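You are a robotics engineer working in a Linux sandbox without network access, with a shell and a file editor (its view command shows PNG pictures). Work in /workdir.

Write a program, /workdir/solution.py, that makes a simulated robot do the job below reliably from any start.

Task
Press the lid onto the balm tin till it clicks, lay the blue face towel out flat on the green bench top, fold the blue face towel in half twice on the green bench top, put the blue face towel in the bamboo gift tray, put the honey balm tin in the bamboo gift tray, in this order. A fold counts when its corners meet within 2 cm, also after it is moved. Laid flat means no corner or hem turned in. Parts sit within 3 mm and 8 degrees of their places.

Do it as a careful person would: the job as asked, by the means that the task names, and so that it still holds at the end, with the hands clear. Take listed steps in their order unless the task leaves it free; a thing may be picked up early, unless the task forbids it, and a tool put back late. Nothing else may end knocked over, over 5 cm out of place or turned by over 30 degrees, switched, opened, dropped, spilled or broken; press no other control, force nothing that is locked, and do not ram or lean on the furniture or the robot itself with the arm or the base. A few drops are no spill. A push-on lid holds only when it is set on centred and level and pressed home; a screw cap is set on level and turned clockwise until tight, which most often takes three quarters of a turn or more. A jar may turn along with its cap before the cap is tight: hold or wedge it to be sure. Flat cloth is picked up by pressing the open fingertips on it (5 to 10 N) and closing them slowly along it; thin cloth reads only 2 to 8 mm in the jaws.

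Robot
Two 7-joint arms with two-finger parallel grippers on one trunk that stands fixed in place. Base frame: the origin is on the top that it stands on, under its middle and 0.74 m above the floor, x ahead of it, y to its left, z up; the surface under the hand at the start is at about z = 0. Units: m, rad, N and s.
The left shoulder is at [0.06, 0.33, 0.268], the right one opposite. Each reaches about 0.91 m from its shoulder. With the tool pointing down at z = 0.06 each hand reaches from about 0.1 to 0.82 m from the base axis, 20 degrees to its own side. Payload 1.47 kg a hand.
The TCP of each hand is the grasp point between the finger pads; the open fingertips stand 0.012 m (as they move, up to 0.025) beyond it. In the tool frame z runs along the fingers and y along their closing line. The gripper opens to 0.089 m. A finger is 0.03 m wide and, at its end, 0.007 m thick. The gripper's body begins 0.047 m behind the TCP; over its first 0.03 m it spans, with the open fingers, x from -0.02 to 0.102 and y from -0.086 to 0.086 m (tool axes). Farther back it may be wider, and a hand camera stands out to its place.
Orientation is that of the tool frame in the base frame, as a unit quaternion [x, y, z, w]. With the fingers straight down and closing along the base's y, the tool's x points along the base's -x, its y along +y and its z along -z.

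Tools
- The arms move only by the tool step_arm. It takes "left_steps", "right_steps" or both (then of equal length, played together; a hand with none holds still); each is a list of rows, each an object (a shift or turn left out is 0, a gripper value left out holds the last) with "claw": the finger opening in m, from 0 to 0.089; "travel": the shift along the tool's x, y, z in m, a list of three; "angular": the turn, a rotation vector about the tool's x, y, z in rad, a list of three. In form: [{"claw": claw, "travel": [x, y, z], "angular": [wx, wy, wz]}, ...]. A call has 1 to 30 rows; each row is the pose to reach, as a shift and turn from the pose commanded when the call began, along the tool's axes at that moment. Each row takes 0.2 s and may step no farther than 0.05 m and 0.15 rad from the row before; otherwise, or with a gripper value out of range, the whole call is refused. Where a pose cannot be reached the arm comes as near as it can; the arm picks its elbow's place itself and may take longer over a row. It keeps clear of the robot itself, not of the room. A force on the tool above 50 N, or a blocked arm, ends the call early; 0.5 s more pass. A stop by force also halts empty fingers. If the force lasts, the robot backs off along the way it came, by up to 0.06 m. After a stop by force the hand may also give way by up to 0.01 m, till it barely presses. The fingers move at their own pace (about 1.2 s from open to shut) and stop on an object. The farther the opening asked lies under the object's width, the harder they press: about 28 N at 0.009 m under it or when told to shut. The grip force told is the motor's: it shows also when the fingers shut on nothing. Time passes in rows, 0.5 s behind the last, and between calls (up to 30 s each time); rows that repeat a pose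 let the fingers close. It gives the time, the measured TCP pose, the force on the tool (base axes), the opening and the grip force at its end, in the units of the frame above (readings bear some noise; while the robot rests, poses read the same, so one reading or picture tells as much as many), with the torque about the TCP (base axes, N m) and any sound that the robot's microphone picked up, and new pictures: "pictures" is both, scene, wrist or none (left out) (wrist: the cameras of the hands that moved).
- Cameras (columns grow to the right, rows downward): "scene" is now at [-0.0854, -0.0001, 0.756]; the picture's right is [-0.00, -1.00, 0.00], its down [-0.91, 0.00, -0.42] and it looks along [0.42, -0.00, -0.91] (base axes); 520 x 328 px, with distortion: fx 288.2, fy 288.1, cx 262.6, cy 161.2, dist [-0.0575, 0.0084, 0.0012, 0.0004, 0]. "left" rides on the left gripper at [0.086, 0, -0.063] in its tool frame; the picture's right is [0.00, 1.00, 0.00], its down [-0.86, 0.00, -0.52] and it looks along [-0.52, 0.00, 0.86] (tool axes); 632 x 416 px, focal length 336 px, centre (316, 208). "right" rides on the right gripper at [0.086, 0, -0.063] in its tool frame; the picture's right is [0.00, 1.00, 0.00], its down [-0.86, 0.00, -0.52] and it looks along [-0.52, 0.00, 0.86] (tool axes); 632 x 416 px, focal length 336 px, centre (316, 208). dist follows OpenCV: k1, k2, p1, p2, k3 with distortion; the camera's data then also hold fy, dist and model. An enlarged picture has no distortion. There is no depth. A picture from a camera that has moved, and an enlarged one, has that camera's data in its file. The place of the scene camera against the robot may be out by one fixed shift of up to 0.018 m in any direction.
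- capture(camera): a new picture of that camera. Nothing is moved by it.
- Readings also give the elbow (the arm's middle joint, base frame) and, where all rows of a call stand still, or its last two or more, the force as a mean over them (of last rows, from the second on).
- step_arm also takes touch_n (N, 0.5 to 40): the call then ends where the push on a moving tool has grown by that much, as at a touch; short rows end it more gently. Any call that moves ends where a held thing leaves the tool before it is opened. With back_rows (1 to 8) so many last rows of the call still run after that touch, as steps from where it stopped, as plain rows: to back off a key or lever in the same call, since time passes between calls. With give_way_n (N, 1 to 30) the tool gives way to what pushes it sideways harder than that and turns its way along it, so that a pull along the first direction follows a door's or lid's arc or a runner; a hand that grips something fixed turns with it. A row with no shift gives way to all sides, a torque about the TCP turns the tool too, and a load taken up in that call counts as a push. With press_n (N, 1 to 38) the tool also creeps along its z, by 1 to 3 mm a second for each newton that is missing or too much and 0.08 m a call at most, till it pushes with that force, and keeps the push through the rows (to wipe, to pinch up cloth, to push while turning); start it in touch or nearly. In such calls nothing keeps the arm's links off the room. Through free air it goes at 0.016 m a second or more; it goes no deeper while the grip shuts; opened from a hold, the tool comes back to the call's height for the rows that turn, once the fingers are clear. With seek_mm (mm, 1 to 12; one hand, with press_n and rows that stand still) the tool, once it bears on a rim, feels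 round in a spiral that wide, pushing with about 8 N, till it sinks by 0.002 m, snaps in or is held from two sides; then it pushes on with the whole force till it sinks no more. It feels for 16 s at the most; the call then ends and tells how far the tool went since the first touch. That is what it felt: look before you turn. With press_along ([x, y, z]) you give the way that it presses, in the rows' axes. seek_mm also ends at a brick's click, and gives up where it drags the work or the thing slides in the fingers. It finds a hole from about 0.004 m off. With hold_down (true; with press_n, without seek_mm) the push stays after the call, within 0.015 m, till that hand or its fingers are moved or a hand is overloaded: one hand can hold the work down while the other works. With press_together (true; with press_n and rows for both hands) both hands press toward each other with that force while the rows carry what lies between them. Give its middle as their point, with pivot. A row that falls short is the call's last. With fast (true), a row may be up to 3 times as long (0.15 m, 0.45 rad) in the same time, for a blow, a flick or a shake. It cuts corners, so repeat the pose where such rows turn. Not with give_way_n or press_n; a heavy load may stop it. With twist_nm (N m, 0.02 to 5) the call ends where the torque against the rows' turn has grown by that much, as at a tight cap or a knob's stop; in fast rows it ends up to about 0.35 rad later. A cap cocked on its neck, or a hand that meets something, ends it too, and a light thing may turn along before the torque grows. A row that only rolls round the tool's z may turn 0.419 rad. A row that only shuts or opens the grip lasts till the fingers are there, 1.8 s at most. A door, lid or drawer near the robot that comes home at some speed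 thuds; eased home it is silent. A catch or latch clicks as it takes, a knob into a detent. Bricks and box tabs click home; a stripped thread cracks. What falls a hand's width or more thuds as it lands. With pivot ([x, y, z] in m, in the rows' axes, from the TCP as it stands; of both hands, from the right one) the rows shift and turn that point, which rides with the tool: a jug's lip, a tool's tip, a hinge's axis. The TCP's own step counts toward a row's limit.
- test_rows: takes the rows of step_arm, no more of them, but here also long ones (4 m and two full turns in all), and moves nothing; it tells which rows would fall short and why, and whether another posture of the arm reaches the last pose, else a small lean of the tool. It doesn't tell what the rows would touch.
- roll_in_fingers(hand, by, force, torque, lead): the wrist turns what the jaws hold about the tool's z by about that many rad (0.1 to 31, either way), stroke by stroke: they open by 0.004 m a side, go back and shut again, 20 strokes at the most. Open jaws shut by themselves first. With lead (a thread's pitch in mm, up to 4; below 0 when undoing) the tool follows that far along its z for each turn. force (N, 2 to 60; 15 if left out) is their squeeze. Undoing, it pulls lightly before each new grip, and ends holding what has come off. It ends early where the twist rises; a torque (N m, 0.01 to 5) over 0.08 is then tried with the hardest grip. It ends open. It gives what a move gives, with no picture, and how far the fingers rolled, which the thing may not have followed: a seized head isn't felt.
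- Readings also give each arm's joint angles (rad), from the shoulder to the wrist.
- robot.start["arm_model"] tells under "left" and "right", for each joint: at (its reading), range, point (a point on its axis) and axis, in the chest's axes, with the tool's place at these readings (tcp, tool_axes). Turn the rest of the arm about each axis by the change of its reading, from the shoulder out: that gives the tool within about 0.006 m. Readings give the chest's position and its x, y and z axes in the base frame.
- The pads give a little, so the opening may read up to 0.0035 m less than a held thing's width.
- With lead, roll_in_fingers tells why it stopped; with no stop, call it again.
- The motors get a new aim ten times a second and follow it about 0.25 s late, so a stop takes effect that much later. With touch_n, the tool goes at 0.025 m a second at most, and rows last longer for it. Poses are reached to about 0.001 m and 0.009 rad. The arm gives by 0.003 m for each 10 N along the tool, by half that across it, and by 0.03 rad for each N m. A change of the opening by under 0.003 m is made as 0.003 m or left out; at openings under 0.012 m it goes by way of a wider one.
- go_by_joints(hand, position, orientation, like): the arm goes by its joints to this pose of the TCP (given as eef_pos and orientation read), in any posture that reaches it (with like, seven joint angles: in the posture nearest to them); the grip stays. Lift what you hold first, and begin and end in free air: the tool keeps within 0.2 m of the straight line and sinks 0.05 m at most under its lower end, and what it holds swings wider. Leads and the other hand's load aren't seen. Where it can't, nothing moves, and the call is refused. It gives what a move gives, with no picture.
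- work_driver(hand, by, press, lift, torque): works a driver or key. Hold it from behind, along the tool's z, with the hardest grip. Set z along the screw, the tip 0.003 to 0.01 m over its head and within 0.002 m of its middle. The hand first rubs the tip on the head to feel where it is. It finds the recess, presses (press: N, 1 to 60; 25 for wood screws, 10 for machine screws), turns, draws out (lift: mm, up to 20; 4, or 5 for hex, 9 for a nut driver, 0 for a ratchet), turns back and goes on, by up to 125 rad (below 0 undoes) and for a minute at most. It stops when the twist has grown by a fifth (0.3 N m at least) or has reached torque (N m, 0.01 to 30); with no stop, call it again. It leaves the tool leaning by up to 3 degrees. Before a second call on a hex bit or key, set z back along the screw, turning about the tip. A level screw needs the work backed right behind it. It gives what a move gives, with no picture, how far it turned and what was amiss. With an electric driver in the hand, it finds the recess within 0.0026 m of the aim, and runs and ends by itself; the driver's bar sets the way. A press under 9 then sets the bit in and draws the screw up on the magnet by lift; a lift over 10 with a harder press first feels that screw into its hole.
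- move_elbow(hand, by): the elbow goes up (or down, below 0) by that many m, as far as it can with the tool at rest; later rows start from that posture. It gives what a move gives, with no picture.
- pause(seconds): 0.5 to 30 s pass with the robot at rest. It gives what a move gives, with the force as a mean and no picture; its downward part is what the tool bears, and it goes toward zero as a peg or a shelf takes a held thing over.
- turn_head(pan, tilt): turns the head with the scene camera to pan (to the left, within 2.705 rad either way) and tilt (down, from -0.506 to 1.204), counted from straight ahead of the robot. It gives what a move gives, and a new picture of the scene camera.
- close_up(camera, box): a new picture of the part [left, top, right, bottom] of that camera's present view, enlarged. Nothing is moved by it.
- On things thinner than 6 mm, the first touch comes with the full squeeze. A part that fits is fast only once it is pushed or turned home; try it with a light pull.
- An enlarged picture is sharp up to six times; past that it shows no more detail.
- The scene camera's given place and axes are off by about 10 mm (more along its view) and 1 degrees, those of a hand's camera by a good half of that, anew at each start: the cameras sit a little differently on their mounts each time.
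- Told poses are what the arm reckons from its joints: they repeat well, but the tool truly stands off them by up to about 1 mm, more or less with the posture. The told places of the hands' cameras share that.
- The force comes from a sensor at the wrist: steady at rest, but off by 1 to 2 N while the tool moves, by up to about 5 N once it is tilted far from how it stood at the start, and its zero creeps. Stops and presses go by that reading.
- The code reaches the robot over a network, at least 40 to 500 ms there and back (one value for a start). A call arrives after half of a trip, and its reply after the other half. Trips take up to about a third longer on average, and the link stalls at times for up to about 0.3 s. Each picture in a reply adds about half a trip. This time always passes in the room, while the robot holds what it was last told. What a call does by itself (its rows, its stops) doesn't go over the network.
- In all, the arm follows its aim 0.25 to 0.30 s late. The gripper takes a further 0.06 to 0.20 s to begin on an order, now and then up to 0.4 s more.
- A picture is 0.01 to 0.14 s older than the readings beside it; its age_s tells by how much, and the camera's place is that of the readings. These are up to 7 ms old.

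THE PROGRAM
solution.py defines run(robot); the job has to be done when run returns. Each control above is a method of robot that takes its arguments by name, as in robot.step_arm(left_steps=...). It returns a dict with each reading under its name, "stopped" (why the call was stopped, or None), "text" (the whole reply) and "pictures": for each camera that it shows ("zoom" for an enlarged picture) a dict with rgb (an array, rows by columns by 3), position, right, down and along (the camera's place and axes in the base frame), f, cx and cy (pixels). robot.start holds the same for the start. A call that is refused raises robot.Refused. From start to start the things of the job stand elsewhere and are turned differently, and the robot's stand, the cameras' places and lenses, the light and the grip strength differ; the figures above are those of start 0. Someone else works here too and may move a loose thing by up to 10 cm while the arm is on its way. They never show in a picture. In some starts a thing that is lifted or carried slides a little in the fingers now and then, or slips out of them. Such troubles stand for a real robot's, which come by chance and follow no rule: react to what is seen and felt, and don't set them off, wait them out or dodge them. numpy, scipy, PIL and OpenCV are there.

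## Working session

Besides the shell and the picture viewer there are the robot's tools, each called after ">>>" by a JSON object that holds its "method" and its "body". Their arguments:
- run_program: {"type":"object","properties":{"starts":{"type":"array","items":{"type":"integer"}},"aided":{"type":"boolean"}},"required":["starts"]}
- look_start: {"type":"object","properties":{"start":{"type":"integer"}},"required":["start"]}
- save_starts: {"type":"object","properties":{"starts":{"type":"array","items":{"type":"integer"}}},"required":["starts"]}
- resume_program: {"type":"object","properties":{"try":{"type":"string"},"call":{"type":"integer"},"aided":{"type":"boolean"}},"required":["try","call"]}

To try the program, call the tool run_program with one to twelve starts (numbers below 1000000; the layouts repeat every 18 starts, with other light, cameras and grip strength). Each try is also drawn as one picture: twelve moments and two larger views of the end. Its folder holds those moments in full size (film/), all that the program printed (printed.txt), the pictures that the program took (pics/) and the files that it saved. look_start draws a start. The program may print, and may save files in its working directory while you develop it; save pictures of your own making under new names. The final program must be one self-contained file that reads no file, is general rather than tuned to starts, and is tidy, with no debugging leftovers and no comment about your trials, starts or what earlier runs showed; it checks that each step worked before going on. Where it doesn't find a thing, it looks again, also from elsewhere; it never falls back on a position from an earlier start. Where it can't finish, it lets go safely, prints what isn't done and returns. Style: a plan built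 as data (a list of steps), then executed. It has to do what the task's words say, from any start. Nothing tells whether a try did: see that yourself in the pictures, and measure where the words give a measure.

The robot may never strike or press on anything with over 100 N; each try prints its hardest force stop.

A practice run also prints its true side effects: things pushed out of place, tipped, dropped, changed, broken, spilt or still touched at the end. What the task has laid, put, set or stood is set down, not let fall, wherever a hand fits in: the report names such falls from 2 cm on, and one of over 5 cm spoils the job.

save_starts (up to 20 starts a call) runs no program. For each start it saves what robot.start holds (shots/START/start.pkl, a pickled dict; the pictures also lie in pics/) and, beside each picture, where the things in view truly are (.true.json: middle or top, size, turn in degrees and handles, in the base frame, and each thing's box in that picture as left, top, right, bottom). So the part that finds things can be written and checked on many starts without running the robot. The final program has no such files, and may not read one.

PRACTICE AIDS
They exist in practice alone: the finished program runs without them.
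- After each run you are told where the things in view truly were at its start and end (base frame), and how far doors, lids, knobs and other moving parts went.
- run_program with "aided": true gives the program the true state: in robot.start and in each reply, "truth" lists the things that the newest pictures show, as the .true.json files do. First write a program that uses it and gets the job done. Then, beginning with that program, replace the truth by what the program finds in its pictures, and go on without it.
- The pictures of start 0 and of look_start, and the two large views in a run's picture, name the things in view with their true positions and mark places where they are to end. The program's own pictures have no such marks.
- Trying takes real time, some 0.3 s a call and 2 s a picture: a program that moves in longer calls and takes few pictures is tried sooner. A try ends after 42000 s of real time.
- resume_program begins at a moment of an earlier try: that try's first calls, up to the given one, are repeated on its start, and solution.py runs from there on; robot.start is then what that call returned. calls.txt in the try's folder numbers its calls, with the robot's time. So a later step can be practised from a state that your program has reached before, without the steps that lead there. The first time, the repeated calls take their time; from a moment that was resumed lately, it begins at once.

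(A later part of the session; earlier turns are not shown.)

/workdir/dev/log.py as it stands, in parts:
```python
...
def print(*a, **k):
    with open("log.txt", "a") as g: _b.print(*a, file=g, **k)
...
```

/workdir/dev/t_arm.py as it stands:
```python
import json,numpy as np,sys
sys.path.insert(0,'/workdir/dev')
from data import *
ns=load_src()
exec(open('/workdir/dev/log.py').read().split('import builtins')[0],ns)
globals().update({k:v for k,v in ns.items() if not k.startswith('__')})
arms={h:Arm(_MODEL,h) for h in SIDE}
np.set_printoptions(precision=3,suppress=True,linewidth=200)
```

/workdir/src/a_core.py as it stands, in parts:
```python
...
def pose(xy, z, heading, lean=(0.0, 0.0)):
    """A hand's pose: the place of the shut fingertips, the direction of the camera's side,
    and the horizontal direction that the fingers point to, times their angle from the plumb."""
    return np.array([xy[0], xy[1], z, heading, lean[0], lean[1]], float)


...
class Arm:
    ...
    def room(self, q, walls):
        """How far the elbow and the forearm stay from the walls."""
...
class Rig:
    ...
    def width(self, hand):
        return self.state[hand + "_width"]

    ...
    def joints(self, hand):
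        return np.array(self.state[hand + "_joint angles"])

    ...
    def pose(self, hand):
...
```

View /workdir/v/t.png

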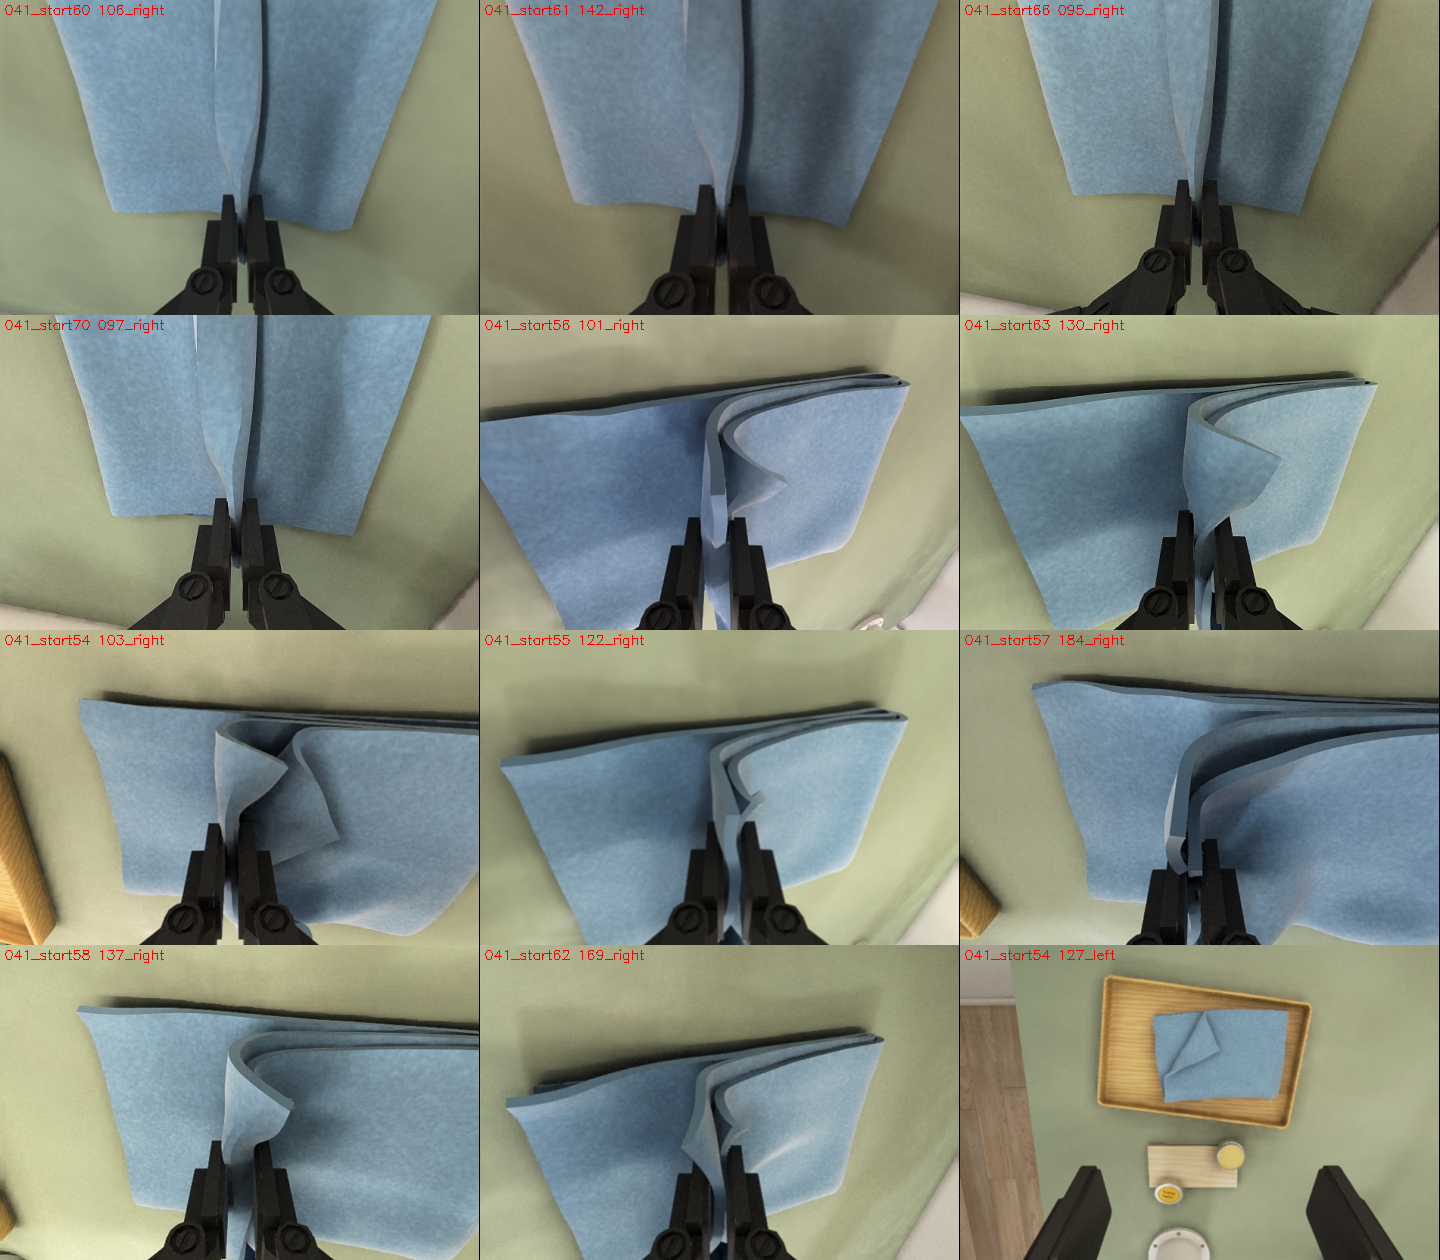

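```bash
cd /workdir && cat > dev/t_post.py <<'E'
exec(open('/workdir/dev/t_arm.py').read())
import re
run=sys.argv[1]; lo,hi=int(sys.argv[2]),int(sys.argv[3]); hand=sys.argv[4] if len(sys.argv)>4 else 'right'
walls=np.array([float(x) for x in re.search(r'walls \[(.*?)\]',open(run+'/log.txt').read())[1].split()])
class R(Rig):
    def __init__(s): pass
r=R(); last=None
for l in open(run+'/state.jsonl'):
    d=json.loads(l); r.state=d['state']; q=r.joints(hand); p=r.pose(hand)
    if lo<=d['n']<=hi and (last is None or np.abs(q-last).max()>0.004):
        print(d['n'],d['name'][:5],d['rows'],p,'q',np.round(q,2),'elbow',np.round(d['state'][hand+'_elbow'],2),'room %.3f'%arms[hand].room(q,walls),'w',r.width(hand))
    last=q
E
python3 dev/t_post.py runs/041_start66 8 75; grep -A12 "^fold the towel in half" runs/041_start68/log.txt | grep -v OWN | cut -c1-250;  python3 dev/t_post.py runs/041_start68 72 86
```

```text
8 step_ 9 [ 0.323 -0.152  0.368 -0.     0.35  -0.002] q [-0.82 -1.36  0.6   2.23  0.78  1.76 -0.24] elbow [-0.11 -0.11  0.37] room 0.277 w 0.0887
10 go_by 0 [ 0.323 -0.152  0.367 -0.002  0.35  -0.004] q [ 0.02 -0.91  0.44  2.31  0.22  1.36  0.35] elbow [-0.14 -0.31  0.49] room 0.052 w 0.0887
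11 step_ 15 [ 0.264 -0.302  0.086 -0.126 -0.024  0.004] q [-0.03 -0.86  0.2   3.06  0.19  0.97  0.12] elbow [-0.13 -0.31  0.5 ] room 0.043 w 0.08
13 step_ 5 [ 0.261 -0.301  0.021 -0.118 -0.026  0.004] q [-0.   -0.57  0.23  3.14  0.24  0.59  0.11] elbow [-0.06 -0.32  0.54] room 0.040 w 0.08
14 step_ 8 [ 0.261 -0.302 -0.006 -0.11  -0.022  0.003] q [-0.   -0.39  0.24  3.16  0.25  0.4   0.09] elbow [-0.   -0.32  0.56] room 0.040 w 0.0716
15 step_ 4 [ 0.263 -0.301 -0.    -0.108 -0.02   0.003] q [-0.   -0.42  0.24  3.15  0.25  0.43  0.09] elbow [-0.01 -0.32  0.56] room 0.040 w 0.0409
16 step_ 1 [ 0.262 -0.301  0.001 -0.114 -0.022  0.001] q [-0.   -0.44  0.24  3.15  0.25  0.45  0.1 ] elbow [-0.02 -0.32  0.55] room 0.040 w 0.0067
18 step_ 4 [ 0.265 -0.277  0.152 -0.012 -0.016  0.014] q [ 0.03 -0.96  0.19  2.9   0.18  1.21  0.09] elbow [-0.15 -0.33  0.48] room 0.030 w 0.0067
19 go_by 0 [ 0.266 -0.277  0.152 -0.008 -0.016  0.012] q [-0.21 -1.02  0.41  2.89  0.38  1.27 -0.1 ] elbow [-0.15 -0.26  0.46] room 0.097 w 0.0067
20 step_ 17 [0.343 0.111 0.49  1.567 0.134 0.212] q [ 0.22  0.16  0.92  1.15 -0.15  1.65 -0.48] elbow [ 0.13 -0.27  0.55] room 0.132 w 0.0067
21 step_ 15 [ 0.343 -0.257  0.245  1.571  0.006  0.003] q [-0.08 -0.68  0.26  2.49  0.17  1.31 -1.49] elbow [-0.08 -0.31  0.53] room 0.051 w 0.0067
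24 step_ 21 [ 0.342 -0.257  0.245  1.569  0.     0.   ] q [-0.08 -0.68  0.26  2.49  0.17  1.32 -1.48] elbow [-0.08 -0.31  0.53] room 0.051 w 0.0067
31 go_by 0 [ 0.342 -0.257  0.245  1.568  0.003 -0.003] q [-0.58 -0.84  0.61  2.47  0.44  1.42 -1.77] elbow [-0.08 -0.2   0.5 ] room 0.162 w 0.0067
32 step_ 12 [ 0.228 -0.18   0.264  1.574 -0.003  0.006] q [-0.34 -1.21  0.58  2.52  0.55  1.74 -1.58] elbow [-0.17 -0.22  0.41] room 0.150 w 0.0067
33 step_ 30 [ 0.228 -0.299  0.264  1.571  0.     0.   ] q [-0.4  -1.21  0.29  2.63  0.28  1.7  -1.82] elbow [-0.17 -0.22  0.42] room 0.131 w 0.0067
34 step_ 2 [ 0.228 -0.307  0.264  1.571  0.     0.   ] q [-0.4  -1.2   0.27  2.64  0.26  1.69 -1.84] elbow [-0.17 -0.22  0.42] room 0.124 w 0.0067
35 go_by 0 [ 0.228 -0.307  0.264  1.571  0.     0.   ] q [ 0.06 -1.14  0.04  2.65  0.04  1.63 -1.49] elbow [-0.18 -0.34  0.44] room 0.013 w 0.0067
36 step_ 15 [ 0.498 -0.305  0.014  1.571  0.     0.   ] q [ 0.04  0.24  0.02  2.36 -0.01  0.54 -1.51] elbow [ 0.18 -0.32  0.54] room 0.030 w 0.0067
38 step_ 1 [ 0.497 -0.305  0.014  1.571  0.     0.   ] q [ 0.04  0.24  0.02  2.37 -0.01  0.54 -1.51] elbow [ 0.18 -0.32  0.54] room 0.031 w 0.0197
39 step_ 3 [ 0.497 -0.305  0.084  1.571  0.     0.   ] q [ 0.03  0.07  0.03  2.33 -0.    0.74 -1.51] elbow [ 0.13 -0.33  0.56] room 0.029 w 0.0197
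41 go_by 0 [ 0.497 -0.305  0.084  1.568  0.001 -0.001] q [-1.75 -0.33  1.79  2.31  0.45  0.81 -1.84] elbow [ 0.13 -0.24  0.54] room 0.125 w 0.0197
42 step_ 15 [ 0.391 -0.073  0.369  0.004  0.348  0.003] q [-0.86 -1.14  0.84  2.01  0.84  1.6  -0.04] elbow [-0.07 -0.11  0.42] room 0.269 w 0.0887
44 go_by 0 [ 0.391 -0.073  0.369  0.002  0.352  0.006] q [-0.24 -0.65  0.73  2.07  0.28  1.25  0.4 ] elbow [-0.07 -0.26  0.52] room 0.107 w 0.0887
45 step_ 21 [ 0.515 -0.304  0.086  2.064 -0.002 -0.003] q [-0.12  0.13  0.18  2.26 -0.04  0.76 -1.98] elbow [ 0.15 -0.33  0.55] room 0.024 w 0.0644
48 go_by 0 [ 0.515 -0.304  0.086  2.062 -0.003 -0.001] q [-1.88 -0.37  1.9   2.24  0.47  0.84 -2.35] elbow [ 0.15 -0.23  0.53] room 0.129 w 0.0647
49 step_ 5 [ 0.511 -0.306  0.025  2.062 -0.001 -0.002] q [-2.06 -0.49  2.11  2.27  0.66  0.72 -2.48] elbow [ 0.18 -0.21  0.51] room 0.138 w 0.0647
50 step_ 8 [ 0.512 -0.305 -0.003  2.071 -0.001 -0.002] q [-2.13 -0.55  2.21  2.26  0.74  0.67 -2.54] elbow [ 0.19 -0.2   0.5 ] room 0.134 w 0.0647
51 step_ 4 [ 0.515 -0.305  0.001  2.071  0.003  0.001] q [-2.13 -0.55  2.2   2.26  0.74  0.68 -2.54] elbow [ 0.19 -0.2   0.5 ] room 0.132 w 0.0328
52 step_ 1 [ 0.513 -0.305  0.001  2.067  0.001  0.002] q [-2.12 -0.55  2.19  2.26  0.74  0.68 -2.54] elbow [ 0.19 -0.2   0.5 ] room 0.134 w 0.0043
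54 step_ 18 [ 0.191 -0.238  0.321  1.578  0.001 -0.001] q [-0.68 -1.38  0.4   2.41  0.44  2.05 -1.96] elbow [-0.14 -0.14  0.37] room 0.203 w 0.0043
55 step_ 8 [ 0.192 -0.255  0.323  1.571  0.003 -0.003] q [-0.68 -1.36  0.37  2.42  0.4   2.03 -1.98] elbow [-0.14 -0.14  0.38] room 0.189 w 0.0043
56 step_ 19 [ 0.521 -0.254  0.016  1.565 -0.003  0.006] q [-1.79 -0.86  1.88  2.17  1.06  0.99 -2.12] elbow [ 0.16 -0.11  0.45] room 0.120 w 0.0043
59 step_ 3 [ 0.521 -0.254  0.087  1.568 -0.001  0.004] q [-1.68 -0.78  1.69  2.15  0.91  1.1  -2.04] elbow [ 0.14 -0.13  0.47] room 0.125 w 0.0203
61 step_ 15 [ 0.364 -0.071  0.368  0.004  0.35  -0.001] q [-0.86 -1.25  0.79  2.04  0.88  1.7  -0.07] elbow [-0.09 -0.1   0.4 ] room 0.283 w 0.0887
63 step_ 21 [ 0.278 -0.267  0.085  1.598  0.086 -0.003] q [-0.2  -1.    0.66  3.06  0.65  0.97 -1.74] elbow [-0.15 -0.25  0.46] room 0.114 w 0.0383
66 step_ 5 [ 0.286 -0.268  0.029  1.613  0.087  0.013] q [-0.01 -0.58  0.48  3.13  0.49  0.51 -1.63] elbow [-0.06 -0.3   0.54] room 0.059 w 0.0383
67 step_ 8 [ 0.288 -0.267  0.002  1.613  0.087  0.013] q [-0.01 -0.37  0.49  3.13  0.51  0.3  -1.65] elbow [-0.   -0.3   0.56] room 0.060 w 0.0383
68 step_ 4 [ 0.29  -0.267  0.003  1.613  0.097  0.012] q [-0.01 -0.37  0.49  3.13  0.51  0.28 -1.64] elbow [-0.   -0.3   0.56] room 0.060 w 0.0191
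69 step_ 1 [ 0.291 -0.266  0.003  1.616  0.099  0.011] q [-0.01 -0.37  0.49  3.13  0.51  0.28 -1.64] elbow [-0.   -0.3   0.56] room 0.060 w 0.0049
71 step_ 10 [ 0.434 -0.261  0.064  1.618 -0.128  0.008] q [-0.3   0.04  0.46  2.42  0.02  0.81 -1.46] elbow [ 0.12 -0.33  0.56] room 0.032 w 0.0049
72 go_by 0 [ 0.434 -0.262  0.064  1.618 -0.128  0.008] q [-1.55 -0.27  1.71  2.41  0.39  0.86 -1.75] elbow [ 0.11 -0.24  0.55] room 0.114 w 0.0049
73 step_ 5 [ 0.494 -0.256  0.04   1.619 -0.146  0.004] q [-1.98 -0.52  2.09  2.16  0.59  0.96 -1.89] elbow [ 0.17 -0.19  0.51] room 0.123 w 0.0049
fold the towel in half
   [79] go_by_joints  []
   sight left [0.255 0.116] -> [0.259 0.115] [-93.   0.]
[81] t=177.8 real=557  | l [ 0.26   0.096  0.083 -1.558  0.083  0.005] F[0.0, -0.1, -0.1] w=0.0379 g=0.1
   sight right [ 0.261 -0.3  ] -> [ 0.266 -0.304] [ 4. 93.]
[82] t=177.8 real=558  | r [ 0.265 -0.269  0.083  1.585  0.089 -0.124] F[-0.4, 0.1, 0.1] w=0.0377 g=0.1
   grips {'left': ([0.27, 0.094, 0.0, -1.553, 0.087, -0.005], 0.038), 'right': ([0.277, -0.284, 0.0, 1.589, 0.089, -0.096], 0.038)}
   [84] step_arm  ["right hand out of reach, approached as far as the arm can: row 2 (row 2: the arm would meet the robot's body; short by 0.006 m and 0.0 rad)"]
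  trouble: a hand fell short
[90] t=193.1 real=570 lies_in 2 False quad [ 0.256  0.114  0.549  0.114  0.556 -0.295  0.263 -0.299] sides [0.293 0.409 0.293 0.413] stray 0.0057 spread 0.998
72 step_ 19 [ 0.529 -0.282  0.018  1.568  0.001 -0.001] q [-0.06  0.32  0.16  2.24 -0.09  0.59 -1.4 ] elbow [ 0.2  -0.33  0.53] room 0.079 w 0.0072
75 step_ 3 [ 0.528 -0.283  0.089  1.568  0.004 -0.001] q [-0.08  0.16  0.18  2.2  -0.04  0.78 -1.43] elbow [ 0.16 -0.33  0.55] room 0.081 w 0.0204
77 step_ 15 [ 0.37  -0.092  0.368  0.008  0.35  -0.001] q [-0.09 -0.69  0.61  2.15  0.23  1.26  0.42] elbow [-0.09 -0.29  0.52] room 0.136 w 0.0888
79 go_by 0 [ 0.37  -0.091  0.368  0.008  0.35  -0.003] q [-0.27 -0.78  0.7   2.14  0.36  1.31  0.31] elbow [-0.1  -0.25  0.5 ] room 0.171 w 0.0888
80 step_ 21 [ 0.265 -0.269  0.083  1.585  0.089 -0.124] q [ 0.26 -0.89  0.25  3.1   0.06  0.89 -1.2 ] elbow [-0.13 -0.37  0.49] room 0.050 w 0.0377
83 step_ 5 [ 0.276 -0.281  0.03   1.591  0.087 -0.091] q [ 0.12 -0.62  0.32  3.16  0.13  0.53 -1.32] elbow [-0.07 -0.33  0.54] room 0.087 w 0.0377
84 step_ 8 [ 0.276 -0.281  0.027  1.591  0.087 -0.091] q [ 0.06 -0.61  0.42  3.16  0.24  0.52 -1.38] elbow [-0.07 -0.32  0.54] room 0.101 w 0.0377
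86 step_ 3 [ 0.276 -0.281  0.12   1.592  0.09  -0.088] q [ 0.08 -0.99  0.3   3.02  0.17  1.03 -1.42] elbow [-0.16 -0.33  0.47] room 0.083 w 0.0377
```

```bash
cd /workdir && wc -l src/*.py && cat src/a_core.py src/b_sight.py
```

```text
  324 src/a_core.py
  196 src/b_sight.py
   95 src/c_cloth.py
  117 src/d_work.py
  213 src/e_tin.py
  338 src/f_towel.py
   66 src/z_plan.py
 1349 total
"""Close the balm tin, flatten and fold the face towel, and pack both into the gift tray."""
from collections import Counter, namedtuple
from contextlib import suppress
from itertools import combinations

import cv2
import numpy as np
from scipy.ndimage import gaussian_filter1d, minimum_filter1d
from scipy.optimize import least_squares
from scipy.spatial.transform import Rotation

SIDE = {"left": 1.0, "right": -1.0}
BASE = {"left": np.array([0.06, 0.33]), "right": np.array([0.06, -0.33])}
OPEN = 0.089            # widest opening of a gripper
TIP = 0.0245            # nearly shut fingertips beyond the TCP
WRIST = 0.271           # wrist behind those fingertips
SHOULDER_Z = 0.268


class Trouble(Exception):
    """A step did not go as it should."""


# ---------------------------------------------------------------- geometry

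def unit(v):
    return np.asarray(v, float) / np.linalg.norm(v)


def way(a):
    return np.array([np.cos(a), np.sin(a)])


def angle(v):
    return float(np.arctan2(v[1], v[0]))


def wrap(a):
    return (a + np.pi) % (2 * np.pi) - np.pi


def across(v):
    return np.array([-v[1], v[0]])


def gap(a, b):
    return float(np.linalg.norm(np.subtract(a[:2], b[:2])))


def beyond(value, limit):
    return np.maximum(0, value - limit)


def pose(xy, z, heading, lean=(0.0, 0.0)):
    """A hand's pose: the place of the shut fingertips, the direction of the camera's side,
    and the horizontal direction that the fingers point to, times their angle from the plumb."""
    return np.array([xy[0], xy[1], z, heading, lean[0], lean[1]], float)


def axes(p):
    c, s = way(p[3])
    return Rotation.from_rotvec([p[5], -p[4], 0]).as_matrix() @ np.array([[c, s, 0], [s, -c, 0], [0, 0, -1.0]])


def tcp(p):
    return p[:3] - TIP * axes(p)[:, 2]


def raised(p, z):
    return np.r_[p[:2], z, p[3:]]


def backed(p, by):
    return np.r_[p[:3] - by * axes(p)[:, 2], p[3:]]


def shortening(width):
    """How far the fingertips draw back as the jaws open."""
    return TIP + 0.030 - np.sqrt(0.055 ** 2 - (width / 2 - 0.009) ** 2)


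def azimuth(hand, xy):
    return angle(np.asarray(xy)[:2] - BASE[hand])


def nearest_heading(hand, xy, heading, prefer=None):
    """The same closing line, turned by half turns into the wrist's range."""
    outward = azimuth(hand, xy)
    options = [a for a in heading + np.pi * np.arange(-3, 4) if abs(a - outward) <= 2.55]
    return min(options, key=lambda a: abs(a - (outward if prefer is None else prefer)))


def overreach(hand, p):
    """How far the wrist would be too near to its shoulder or too far from it."""
    wrist = backed(p, WRIST)
    out, up = gap(wrist, BASE[hand]), wrist[2] - SHOULDER_Z
    return max(0.0, np.interp(up, [0.06, 0.19], [0.205, 0.13]) - out, np.hypot(out - 0.076, up) - 0.62)


def in_reach(hand, p, along=None):
    """The pose with the least added lean, radial or along a given line, that the arm reaches."""
    along = way(azimuth(hand, p)) if along is None else along
    options = [p + np.r_[0, 0, 0, 0, along * a] for a in sorted(np.arange(-0.6, 0.61, 0.025), key=abs)]
    return min(options, key=lambda o: round(overreach(hand, o), 3))


# ---------------------------------------------------------------- arms

class Arm:
    """One arm's kinematics, to foresee where its elbow goes."""

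    def __init__(self, start, hand):
        model, chest = start["arm_model"][hand], np.array(start["chest position"])
        self.hand = hand
        self.at, self.range = np.array(model["at"]), np.array(model["range"])
        self.points, self.tcp = np.array(model["point"]) + chest, np.array(model["tcp"]) + chest
        self.axes = np.array([unit(a) for a in model["axis"]])
        self.tool = np.array(model["tool_axes"]).T
        self.skews = [np.cross(np.eye(3), a) for a in self.axes]

    def chain(self, q):
        turn, shift, points, lines = np.eye(3), np.zeros(3), np.empty((7, 3)), np.empty((7, 3))
        for i, (k, point, a) in enumerate(zip(self.skews, self.points, q - self.at)):
            points[i], lines[i] = turn @ point + shift, turn @ self.axes[i]
            turn = turn @ (np.eye(3) + np.sin(a) * k + (1 - np.cos(a)) * k @ k)
            shift = points[i] - turn @ point
        return turn @ self.tcp + shift, turn @ self.tool, points, lines

    def follow(self, q, p, rounds):
        """The joint angles after the least motion towards a pose, and the error left."""
        goal, frame = tcp(p), axes(p)
        for _ in range(rounds):
            place, tool, points, lines = self.chain(q)
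            error = np.r_[goal - place, cv2.Rodrigues(frame @ tool.T)[0].ravel()]
            if np.abs(error).max() < 2e-4:
                break
            jacobian = np.vstack([np.cross(lines, place - points).T, lines.T])
            step = jacobian.T @ np.linalg.solve(jacobian @ jacobian.T + 1e-4 * np.eye(6), error)
            q = q + step * min(1, 0.4 / np.abs(step).max())
        return q, np.abs(error).max()

    def posture(self, p, swivel):
        """Joint angles for a pose with the elbow swung inward by about so much."""
        outward, sign = azimuth(self.hand, p), -SIDE[self.hand]
        seed = [sign * outward - swivel, -0.3, swivel, 2.2, 0.3 * swivel, 1.2, sign * (outward - p[3])]
        return self.follow(np.array(seed), p, 25)

    def room(self, q, walls):
        """How far the elbow and the forearm stay from the walls."""
        _, _, points, lines = self.chain(q)
        out = SIDE[self.hand] * lines[3]
        forearm = points[4] + 0.2 * SIDE[self.hand] * lines[4]
        balls = np.array([points[3] + 0.085 * out, points[3] - 0.02 * out, forearm + 0.07 * out,
                          points[4] + 0.03 * lines[5], points[4] - 0.03 * lines[5]])
        return min(walls[0] - balls[:, 0].max(), balls[:, 1].min() - walls[1]) - 0.05

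    def foresee(self, q, rows, walls):
        """The arm's room at each row, and how badly the rows crowd the walls or the joints' limits at the worst."""
        rooms, worst = [], 0.0
        for p in rows:
            q, error = self.follow(q, p, 4)
            rooms.append(self.room(q, walls))
            play = np.minimum(q - self.range[:, 0], self.range[:, 1] - q) / [0.3, 0.3, 0.3, 0.08, 0.3, 0.3, 0.5]
            worst = max(worst, 4 * beyond(1, rooms[-1] / 0.05) ** 2 + 0.2 * beyond(1, rooms[-1] / 0.12)
                        + (beyond(1, play) ** 2).sum() + (error > 0.004) * (3 + 50 * error))
        return np.array(rooms), worst


def rows_along(starts, paths, step):
    """Even rows through the hands' waypoints, as many for one hand as for the other."""
    rows, last = {hand: [] for hand in paths}, dict(starts)
    for goals in zip(*paths.values()):
        moves = {hand: goal - last[hand] for hand, goal in zip(paths, goals)}
        count = max(1, *(int(np.ceil(max((np.linalg.norm(m[:3]) + TIP * np.linalg.norm(m[4:])) / step,
                                         np.linalg.norm(m[3:]) / 0.135))) for m in moves.values()))
        for hand, move in moves.items():
            rows[hand] += [last[hand] + move * (i + 1) / count for i in range(count)]
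            last[hand] = last[hand] + move
    return rows


class Rig:
    """The robot, moved by poses in the base frame."""

    def __init__(self, robot):
        self.robot, self.state = robot, robot.start
        self.arms = {hand: Arm(robot.start, hand) for hand in SIDE}
        self.walls = np.array([0.58, -0.48])    # x ahead and y to the right: taken as near until they are seen
        self.walls_seen, self.clicked = False, False

    def call(self, name, **arguments):
        try:
            reply = getattr(self.robot, name)(**arguments)
        except self.robot.Refused as refusal:
            raise Trouble(f"{name} was refused: {refusal}") from refusal
        if "left_eef_pos" in reply:
            self.state = reply
        self.clicked |= any(sound in str(reply.get("heard")) for sound in ("snap", "click"))
        return reply

    def width(self, hand):
        return self.state[hand + "_width"]

    def force(self, hand):
        return np.array(self.state[hand + "_wrist_force"])

    def joints(self, hand):
        return np.array(self.state[hand + "_joint angles"])

    def frame(self, hand):
        return np.array(self.state[hand + "_eef_pos"]), Rotation.from_quat(self.state[hand + "_orientation"]).as_matrix()

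    def pose(self, hand):
        place, tool = self.frame(hand)
        slant = np.hypot(*tool[:2, 2])
        lean = tool[:2, 2] / max(slant, 1e-9) * np.arctan2(slant, -tool[2, 2])
        heading = angle(Rotation.from_rotvec([-lean[1], lean[0], 0]).apply(tool[:, 0]))
        q = self.joints(hand)
        wound = -SIDE[hand] * (q[0] + q[2] - q[6])
        tip = place + TIP * tool[:, 2]
        return pose(tip, tip[2], wound + wrap(heading - wound), lean)

    def crowding(self, p, width):
        """How far the camera, the knuckles or the wrist would come too near to a wall."""
        span = max(0.035, 0.022 + width / 2)
        balls = np.array([[0.086, 0.02, -0.09, 0.025], [0.086, -0.02, -0.09, 0.025], [0, span, -0.09, 0.02],
                          [0, -span, -0.09, 0.02], [0, 0, -0.17, 0.045], [0, 0, -0.28, 0.045]])
        places = p[:2] + balls[:, :3] @ axes(p)[:2].T
        return beyond(((places - self.walls) * [1, -1] + balls[:, 3:]).max(), -0.012)

    def ease_posture(self, hand, rows):
        """Swings the elbow beforehand if the rows would take it near a wall or a limit."""
        arm, here, q = self.arms[hand], self.pose(hand), self.joints(hand)
        strain = arm.foresee(q, rows, self.walls)[1]
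        if strain < 0.35 or here[2] < 0.06:
            return
        postures = [p for p, error in (arm.posture(here, s) for s in np.arange(-0.8, 1.7, 0.3)) if error < 0.002]
        costs = [arm.foresee(p, [here] + rows, self.walls)[1] + 0.03 * np.abs(p - q).max() for p in postures]
        if costs and min(costs) < strain - 0.2:
            with suppress(Trouble):
                self.call("go_by_joints", hand=hand, position=tcp(here).tolist(), like=postures[np.argmin(costs)].tolist(),
                          orientation=Rotation.from_matrix(axes(here)).as_quat().tolist())

    def safe_rows(self, hand, rows):
        """How many of the rows the arm can go and stay clear of the walls. If none, it first draws its elbow in."""
        arm = self.arms[hand]
        for _ in range(4):
            q = self.joints(hand)
            tight = arm.foresee(q, rows, self.walls)[0] < min(0.012, arm.room(q, self.walls) - 0.001)
            if not (self.walls_seen and tight.any()):
                return len(rows)
            if tight.argmax() > 2:
                return tight.argmax() - 2
            points = arm.chain(q)[2][:, :2] - BASE[hand]
            self.call("move_elbow", hand=hand, by=0.02 * SIDE[hand] * float(np.sign(points[3] @ across(points[4]))))
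        raise Trouble(f"the {hand} arm would come too near to a wall")

    def step(self, rows, claws, **options):
        """Plays rows of poses in one call; tells whether a touch ended it."""
        steps = {}
        for hand, poses in rows.items():
            place, tool = self.frame(hand)
            grip = {} if claws[hand] is None else {"claw": claws[hand]}
            steps[hand + "_steps"] = [dict(grip, travel=(tool.T @ (tcp(p) - place)).tolist(),
                                           angular=Rotation.from_matrix(tool.T @ axes(p)).as_rotvec().tolist()) for p in poses]
        stopped = self.call("step_arm", **steps, **options)["stopped"]
        if stopped and "as much as was asked" not in stopped:
            raise Trouble(stopped)
        if not stopped and any(np.linalg.norm(self.pose(hand)[:3] - poses[-1][:3]) > 0.02 for hand, poses in rows.items()):
            raise Trouble("a hand fell short")
        return bool(stopped)

    def move(self, paths, step=0.045, claw=None, rest=0, ahead=None, **options):
        """Leads the hands through their waypoints; `ahead` holds those that are to follow later.
        Tells whether a touch ended the move."""
        claws = claw if isinstance(claw, dict) else dict.fromkeys(paths, claw)
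        rows = rows_along({hand: self.pose(hand) for hand in paths}, {hand: np.atleast_2d(path) for hand, path in paths.items()}, step)
        later = {}
        for hand, poses in rows.items():
            width = self.width(hand) if claws[hand] is None else claws[hand]
            allowed = max(0.01, self.crowding(self.pose(hand), width) + 0.002)
            if self.walls_seen and any(self.crowding(p, width) > allowed for p in poses):
                raise Trouble(f"the {hand} hand would come too near to a wall")
            later[hand] = rows_along({hand: poses[-1]}, {hand: (ahead or {}).get(hand, [])}, 0.045)[hand]
            poses += poses[-1:] * rest
        while any(rows.values()):
            for hand, poses in rows.items():
                self.ease_posture(hand, poses + later[hand])
            count = min(self.safe_rows(hand, poses[:30]) for hand, poses in rows.items())
            if self.step({hand: poses[:count] for hand, poses in rows.items()}, claws, **options):
                return True
            rows = {hand: poses[count:] for hand, poses in rows.items()}
        return False

    def arc(self, hand, goal, height):
        """Waypoints up, round the arm's base and down to a pose."""
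        here = self.pose(hand)
        top = max(height, min(here[2], goal[2]))
        first, last = raised(here, max(top, here[2])), raised(goal, max(top, goal[2]))
        points = []
        for t in np.linspace(0, 1, 7):
            p = first + t * (last - first)
            bow = (1 - t) * min(gap(first, BASE[hand]), 0.28) + t * min(gap(last, BASE[hand]), 0.28)
            p[:2] = BASE[hand] + max(gap(p, BASE[hand]), bow) * way(azimuth(hand, p))
            points.append(in_reach(hand, p))
        return points + [goal]

    def travel(self, goals, height=0.12, **options):
        """Takes the hands to their poses through free air."""
        self.move({hand: self.arc(hand, goal, height) for hand, goal in goals.items()}, **options)

    def set_claw(self, hands, *widths, **options):
        return self.call("step_arm", **{hand + "_steps": [{"claw": w} for w in widths] for hand in hands}, **options)

    def set_free(self):
        """Lowers the hands till what they hold bears on something, opens them and lifts them clear."""
        holding = [hand for hand in SIDE if 0.0015 < self.width(hand) < 0.06 and self.state[hand + "_gripper_force"] > 2]
        for hand in holding:
            self.move({hand: in_reach(hand, raised(self.pose(hand), 0.0))}, step=0.005, touch_n=2)
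            self.set_claw([hand], self.width(hand) + 0.02)
        for hand in SIDE:
            if self.pose(hand)[2] < 0.1:
                self.move({hand: in_reach(hand, raised(self.pose(hand), 0.12))})
        self.set_claw(SIDE, OPEN)


# ---------------------------------------------------------------- sight

CELL = 0.003                                # the bench is mapped in cells of this size
GRID = np.stack(np.meshgrid(np.arange(-0.12, 0.9, CELL), np.arange(-1.0, 0.85, CELL), indexing="ij"), -1)
FINGERTIPS = np.array([[-0.0492, 0.0225, 0.101], [0.0492, 0.0225, 0.101]])  # open, in a true hand camera's axes
TRAY_RIM, TRAY_FLOOR, TRAY_INSIDE = 0.028, 0.005, np.array([0.2, 0.326])
YELLOW_RADIUS = {"lid": 0.0215, "tin": 0.0235}      # of the lid's label and of the balm


def cell(xy):
    index = np.round((np.asarray(xy)[..., :2] - GRID[0, 0]) / CELL).astype(int)
    return index[..., 0].clip(0, GRID.shape[0] - 1), index[..., 1].clip(0, GRID.shape[1] - 1)


def opened(mask, size):
    return cv2.morphologyEx(mask.astype(np.uint8), cv2.MORPH_OPEN, np.ones((size, size))) > 0


def grown(mask, size):
    return cv2.dilate(mask.astype(np.uint8), np.ones((size, size))) > 0


def outlines(mask):
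    """The outlines of a mask's patches, the largest first."""
    found, nesting = cv2.findContours(mask.astype(np.uint8), cv2.RETR_CCOMP, cv2.CHAIN_APPROX_NONE)
    return sorted((c[:, 0] for i, c in enumerate(found) if nesting[0, i, 3] < 0), key=cv2.contourArea, reverse=True)


def finger_mask(rgb):
    """The black fingers, which enter a hand camera's picture from below."""
    soft = cv2.GaussianBlur(rgb.astype(np.float32), (0, 0), 0.7)
    grey = soft.mean(2)
    dark, light = np.percentile(grey[-40:], 6), np.median(grey[:len(grey) * 3 // 4])
    colour = cv2.GaussianBlur(soft - grey[..., None], (0, 0), 1.0)
    tinge = np.linalg.norm(colour - np.median(colour[-40:][grey[-40:] < dark + 8], axis=0), axis=2)
    _, labels = cv2.connectedComponents(opened(grey + tinge < dark + 0.4 * (light - dark), 5).astype(np.uint8))
    return np.isin(labels, labels[-1]) & (labels > 0)


def find_fingertips(picture):
    """Where a hand camera sees its open fingertips, from the picture's centre and over the focal length."""
    rows, columns = np.nonzero(opened(finger_mask(picture["rgb"]), 9))
    seen = []
    for half in (columns < picture["cx"], columns >= picture["cx"]):
        if half.sum() < 2000:
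            return None
        end = half & (rows < rows[half].min() + 4)
        if np.ptp(columns[end]) > 36:
            return None
        seen.append([columns[end].mean() - picture["cx"], rows[end].mean() - 1.5 - picture["cy"]])
    seen = np.array(seen) / picture["f"]
    (left, right), slant = seen[:, 0], seen[0, 1] - seen[1, 1]
    return seen if abs(slant) < 0.025 and 0.65 < right - left < 1.45 and abs(left + right) < 0.4 else None


def mount_error(fingertips):
    """The likeliest shift and turn of a hand camera on its mount."""
    def misfit(error):
        points = Rotation.from_rotvec(-error[3:]).apply(FINGERTIPS - error[:3])
        return np.r_[(points[:, :2] / points[:, 2:] - fingertips).ravel() / 0.0015,
                     error / [0.004, 0.004, 0.008, 0.006, 0.006, 0.006]]

    return least_squares(misfit, np.zeros(6)).x


def commonest(colours, guess):
    for _ in range(6):
        near = colours[np.linalg.norm(colours - guess, axis=1) < 0.07]
        guess = near.mean(0) if len(near) > 200 else guess
    return guess


class View:
    """A hand camera's picture with its corrected place, and its colours as against the bench's."""

    def __init__(self, picture, mount, tint):
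        told = np.array([picture["right"], picture["down"], picture["along"]]).T
        self.place = picture["position"] + told @ mount[:3]
        self.axes = told @ Rotation.from_rotvec(mount[3:]).as_matrix()
        self.focal, self.centre = picture["f"], np.array([picture["cx"], picture["cy"]])
        logs = np.log(cv2.GaussianBlur(picture["rgb"].astype(np.float32), (0, 0), 1.0) + 6)
        self.light, chroma = logs.mean(2), logs[..., [0, 2]] - logs[..., 1:2]
        self.known = ~grown(finger_mask(picture["rgb"]), 7)
        if tint is None:
            near = np.stack([self.from_above(chroma[..., i]) for i in (0, 1)], -1)[
                self.from_above(self.known) & (GRID[..., 0] < 0.55) & (np.abs(GRID[..., 1]) < 0.45)]
            tint = commonest(near, np.median(near, axis=0))
        self.tint = tint
        self.red, self.blue = np.moveaxis(chroma - tint, -1, 0).astype(np.float32)
        self.greenish = (np.hypot(self.red, self.blue) < 0.11) & self.known
        self.edges = np.hypot(*np.gradient(cv2.GaussianBlur(logs[..., 0], (0, 0), 1.0)))

    def bare(self):
        """The cells that show bare bench: wide stretches of its colour without an edge."""
        _, labels = cv2.connectedComponents(opened(self.greenish & (self.edges < 0.02), 3).astype(np.uint8), connectivity=4)
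        labels = cv2.remap(labels.astype(np.float32), self.pixels(GRID, 0.0).clip(-9, 9999), None, cv2.INTER_NEAREST).astype(int)
        areas = np.bincount(labels.ravel()) * CELL ** 2
        return (labels > 0) & (areas[labels] > 0.017)

    def rays(self, pixels):
        return np.c_[(np.atleast_2d(pixels) - self.centre) / self.focal, np.ones(len(np.atleast_2d(pixels)))] @ self.axes.T

    def ground(self, pixels, z):
        rays = self.rays(pixels)
        return self.place[:2] + rays[:, :2] * (z - self.place[2]) / rays[:, 2:]

    def pixels(self, xy, z):
        seen = (np.concatenate([xy, np.full(xy.shape[:-1] + (1,), z)], -1) - self.place) @ self.axes
        return (self.centre + self.focal * seen[..., :2] / np.maximum(seen[..., 2:], 1e-3)).astype(np.float32)

    def from_above(self, layer, z=0.0, points=GRID):
        """A layer of the picture sampled at an array of points on a level plane."""
        sample = cv2.remap(layer.astype(np.float32), self.pixels(points, z).clip(-9, 9999), None, cv2.INTER_LINEAR)
        return sample > 0.5 if layer.dtype == bool else sample

    def cut_off(self, outline):
        """Which points of an outline lie at the picture's border or at the fingers."""
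        rim = grown(~np.pad(self.known, 1), 7)[1:-1, 1:-1]
        return rim[outline[:, 1], outline[:, 0]]


def find_walls(view):
    """Where the bench ends ahead and to the right."""
    votes = 2.0 * view.from_above(view.greenish) - view.from_above(view.known & (view.blue - view.red < 0.3))
    votes = votes * (GRID[..., 0] > 0.1) * (GRID[..., 1] < 0.0)
    within = np.cumsum(np.cumsum(votes, 0)[:, ::-1], 1)[:, ::-1]
    corner = GRID[np.unravel_index(within.argmax(), within.shape)]
    return corner if corner[0] > 0.45 and corner[1] < -0.4 else None


class Tray:
    """The tray as one view shows it. Its own axes point away from the robot and to the left."""

    def __init__(self, view, outline):
        middle, size, turn = cv2.minAreaRect(view.ground(outline, TRAY_RIM).astype(np.float32))
        length = way(np.radians(turn) + (size[1] > size[0]) * np.pi / 2)
        self.middle, self.size, self.length = np.array(middle), np.sort(size), length * np.sign(length[1])
        self.axes = np.array([-across(self.length), self.length])
        self.whole = not view.cut_off(outline).any()
        self.right_edge = self.middle[1] - np.abs(self.axes[:, 1]) @ TRAY_INSIDE / 2

    def local(self, xy):
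        return (np.asarray(xy)[..., :2] - self.middle) @ self.axes.T

    def at(self, ahead, left):
        return self.middle + np.array([ahead, left]) @ self.axes

    def holds(self, xy, margin):
        return bool((np.abs(self.local(xy)) < TRAY_INSIDE / 2 - margin).all())


def find_tray(view):
    for outline in outlines(opened((view.red - view.blue > 0.3) & (view.blue < -0.12) & view.known, 3))[:1]:
        tray = Tray(view, outline)
        if tray.size[0] > 0.08:
            return tray
    return None


def fit_disc(view, outline, radius):
    """The middle in space of a round face of known radius, its slope and the outline's misfit."""
    rays = view.rays(outline)

    def misfit(disc):
        normal = np.r_[-disc[3:], 1]
        points = view.place + rays * ((disc[:3] - view.place) @ normal / (rays @ normal))[:, None]
        return np.r_[np.linalg.norm(points - disc[:3], axis=1) - radius, 0.008 * disc[3:]] / 0.0005

    fit = least_squares(misfit, np.r_[view.ground(outline, 0.02).mean(0), 0.02, 0, 0], loss="soft_l1")
    return fit.x[:3], fit.x[3:], 0.0005 * np.sqrt(np.mean(fit.fun ** 2))


def find_discs(view):
    """The yellow faces in view: the lid's label, which bears print, and the balm in the open tin."""
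    found = {}
    for level in (-0.04, 0.0, 0.04, 0.08, 0.14, 0.22, 0.32, 0.45):
        for outline in outlines(opened((view.blue < -level) & view.known, 3)):
            extent = np.sort(cv2.minAreaRect(view.ground(outline, 0.02).astype(np.float32))[1])
            if not 0.025 < extent[0] <= extent[1] < 0.07 or len(outline) < 50 or view.cut_off(outline).mean() > 0.1:
                continue
            hull = np.zeros(view.light.shape, np.uint8)
            cv2.fillConvexPoly(hull, cv2.convexHull(outline), 1)
            depth = cv2.distanceTransform(hull, cv2.DIST_L2, 3)
            face = depth > 0.35 * depth.max()
            strokes = cv2.morphologyEx(np.where(hull, view.light, view.light[face].min()).astype(np.float32),
                                       cv2.MORPH_BLACKHAT, np.ones((int(0.3 * depth.max()) * 2 + 1,) * 2))
            print_depth = np.percentile(strokes[face], 90)
            kind = "lid" if print_depth > 0.06 else "tin"
            rim = outlines(hull)[0]
            place, slope, error = fit_disc(view, rim, YELLOW_RADIUS[kind])
            doubt = abs(level + np.log(0.58 + 0.5 * np.exp(np.median(view.blue[face]))))   # 0: half way to the rim's colour
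            if error < 0.001 and -0.005 < place[2] < 0.055 and doubt < found.get(kind, {"doubt": 1})["doubt"]:
                found[kind] = {"place": place, "slope": slope, "doubt": doubt}
    return found
```

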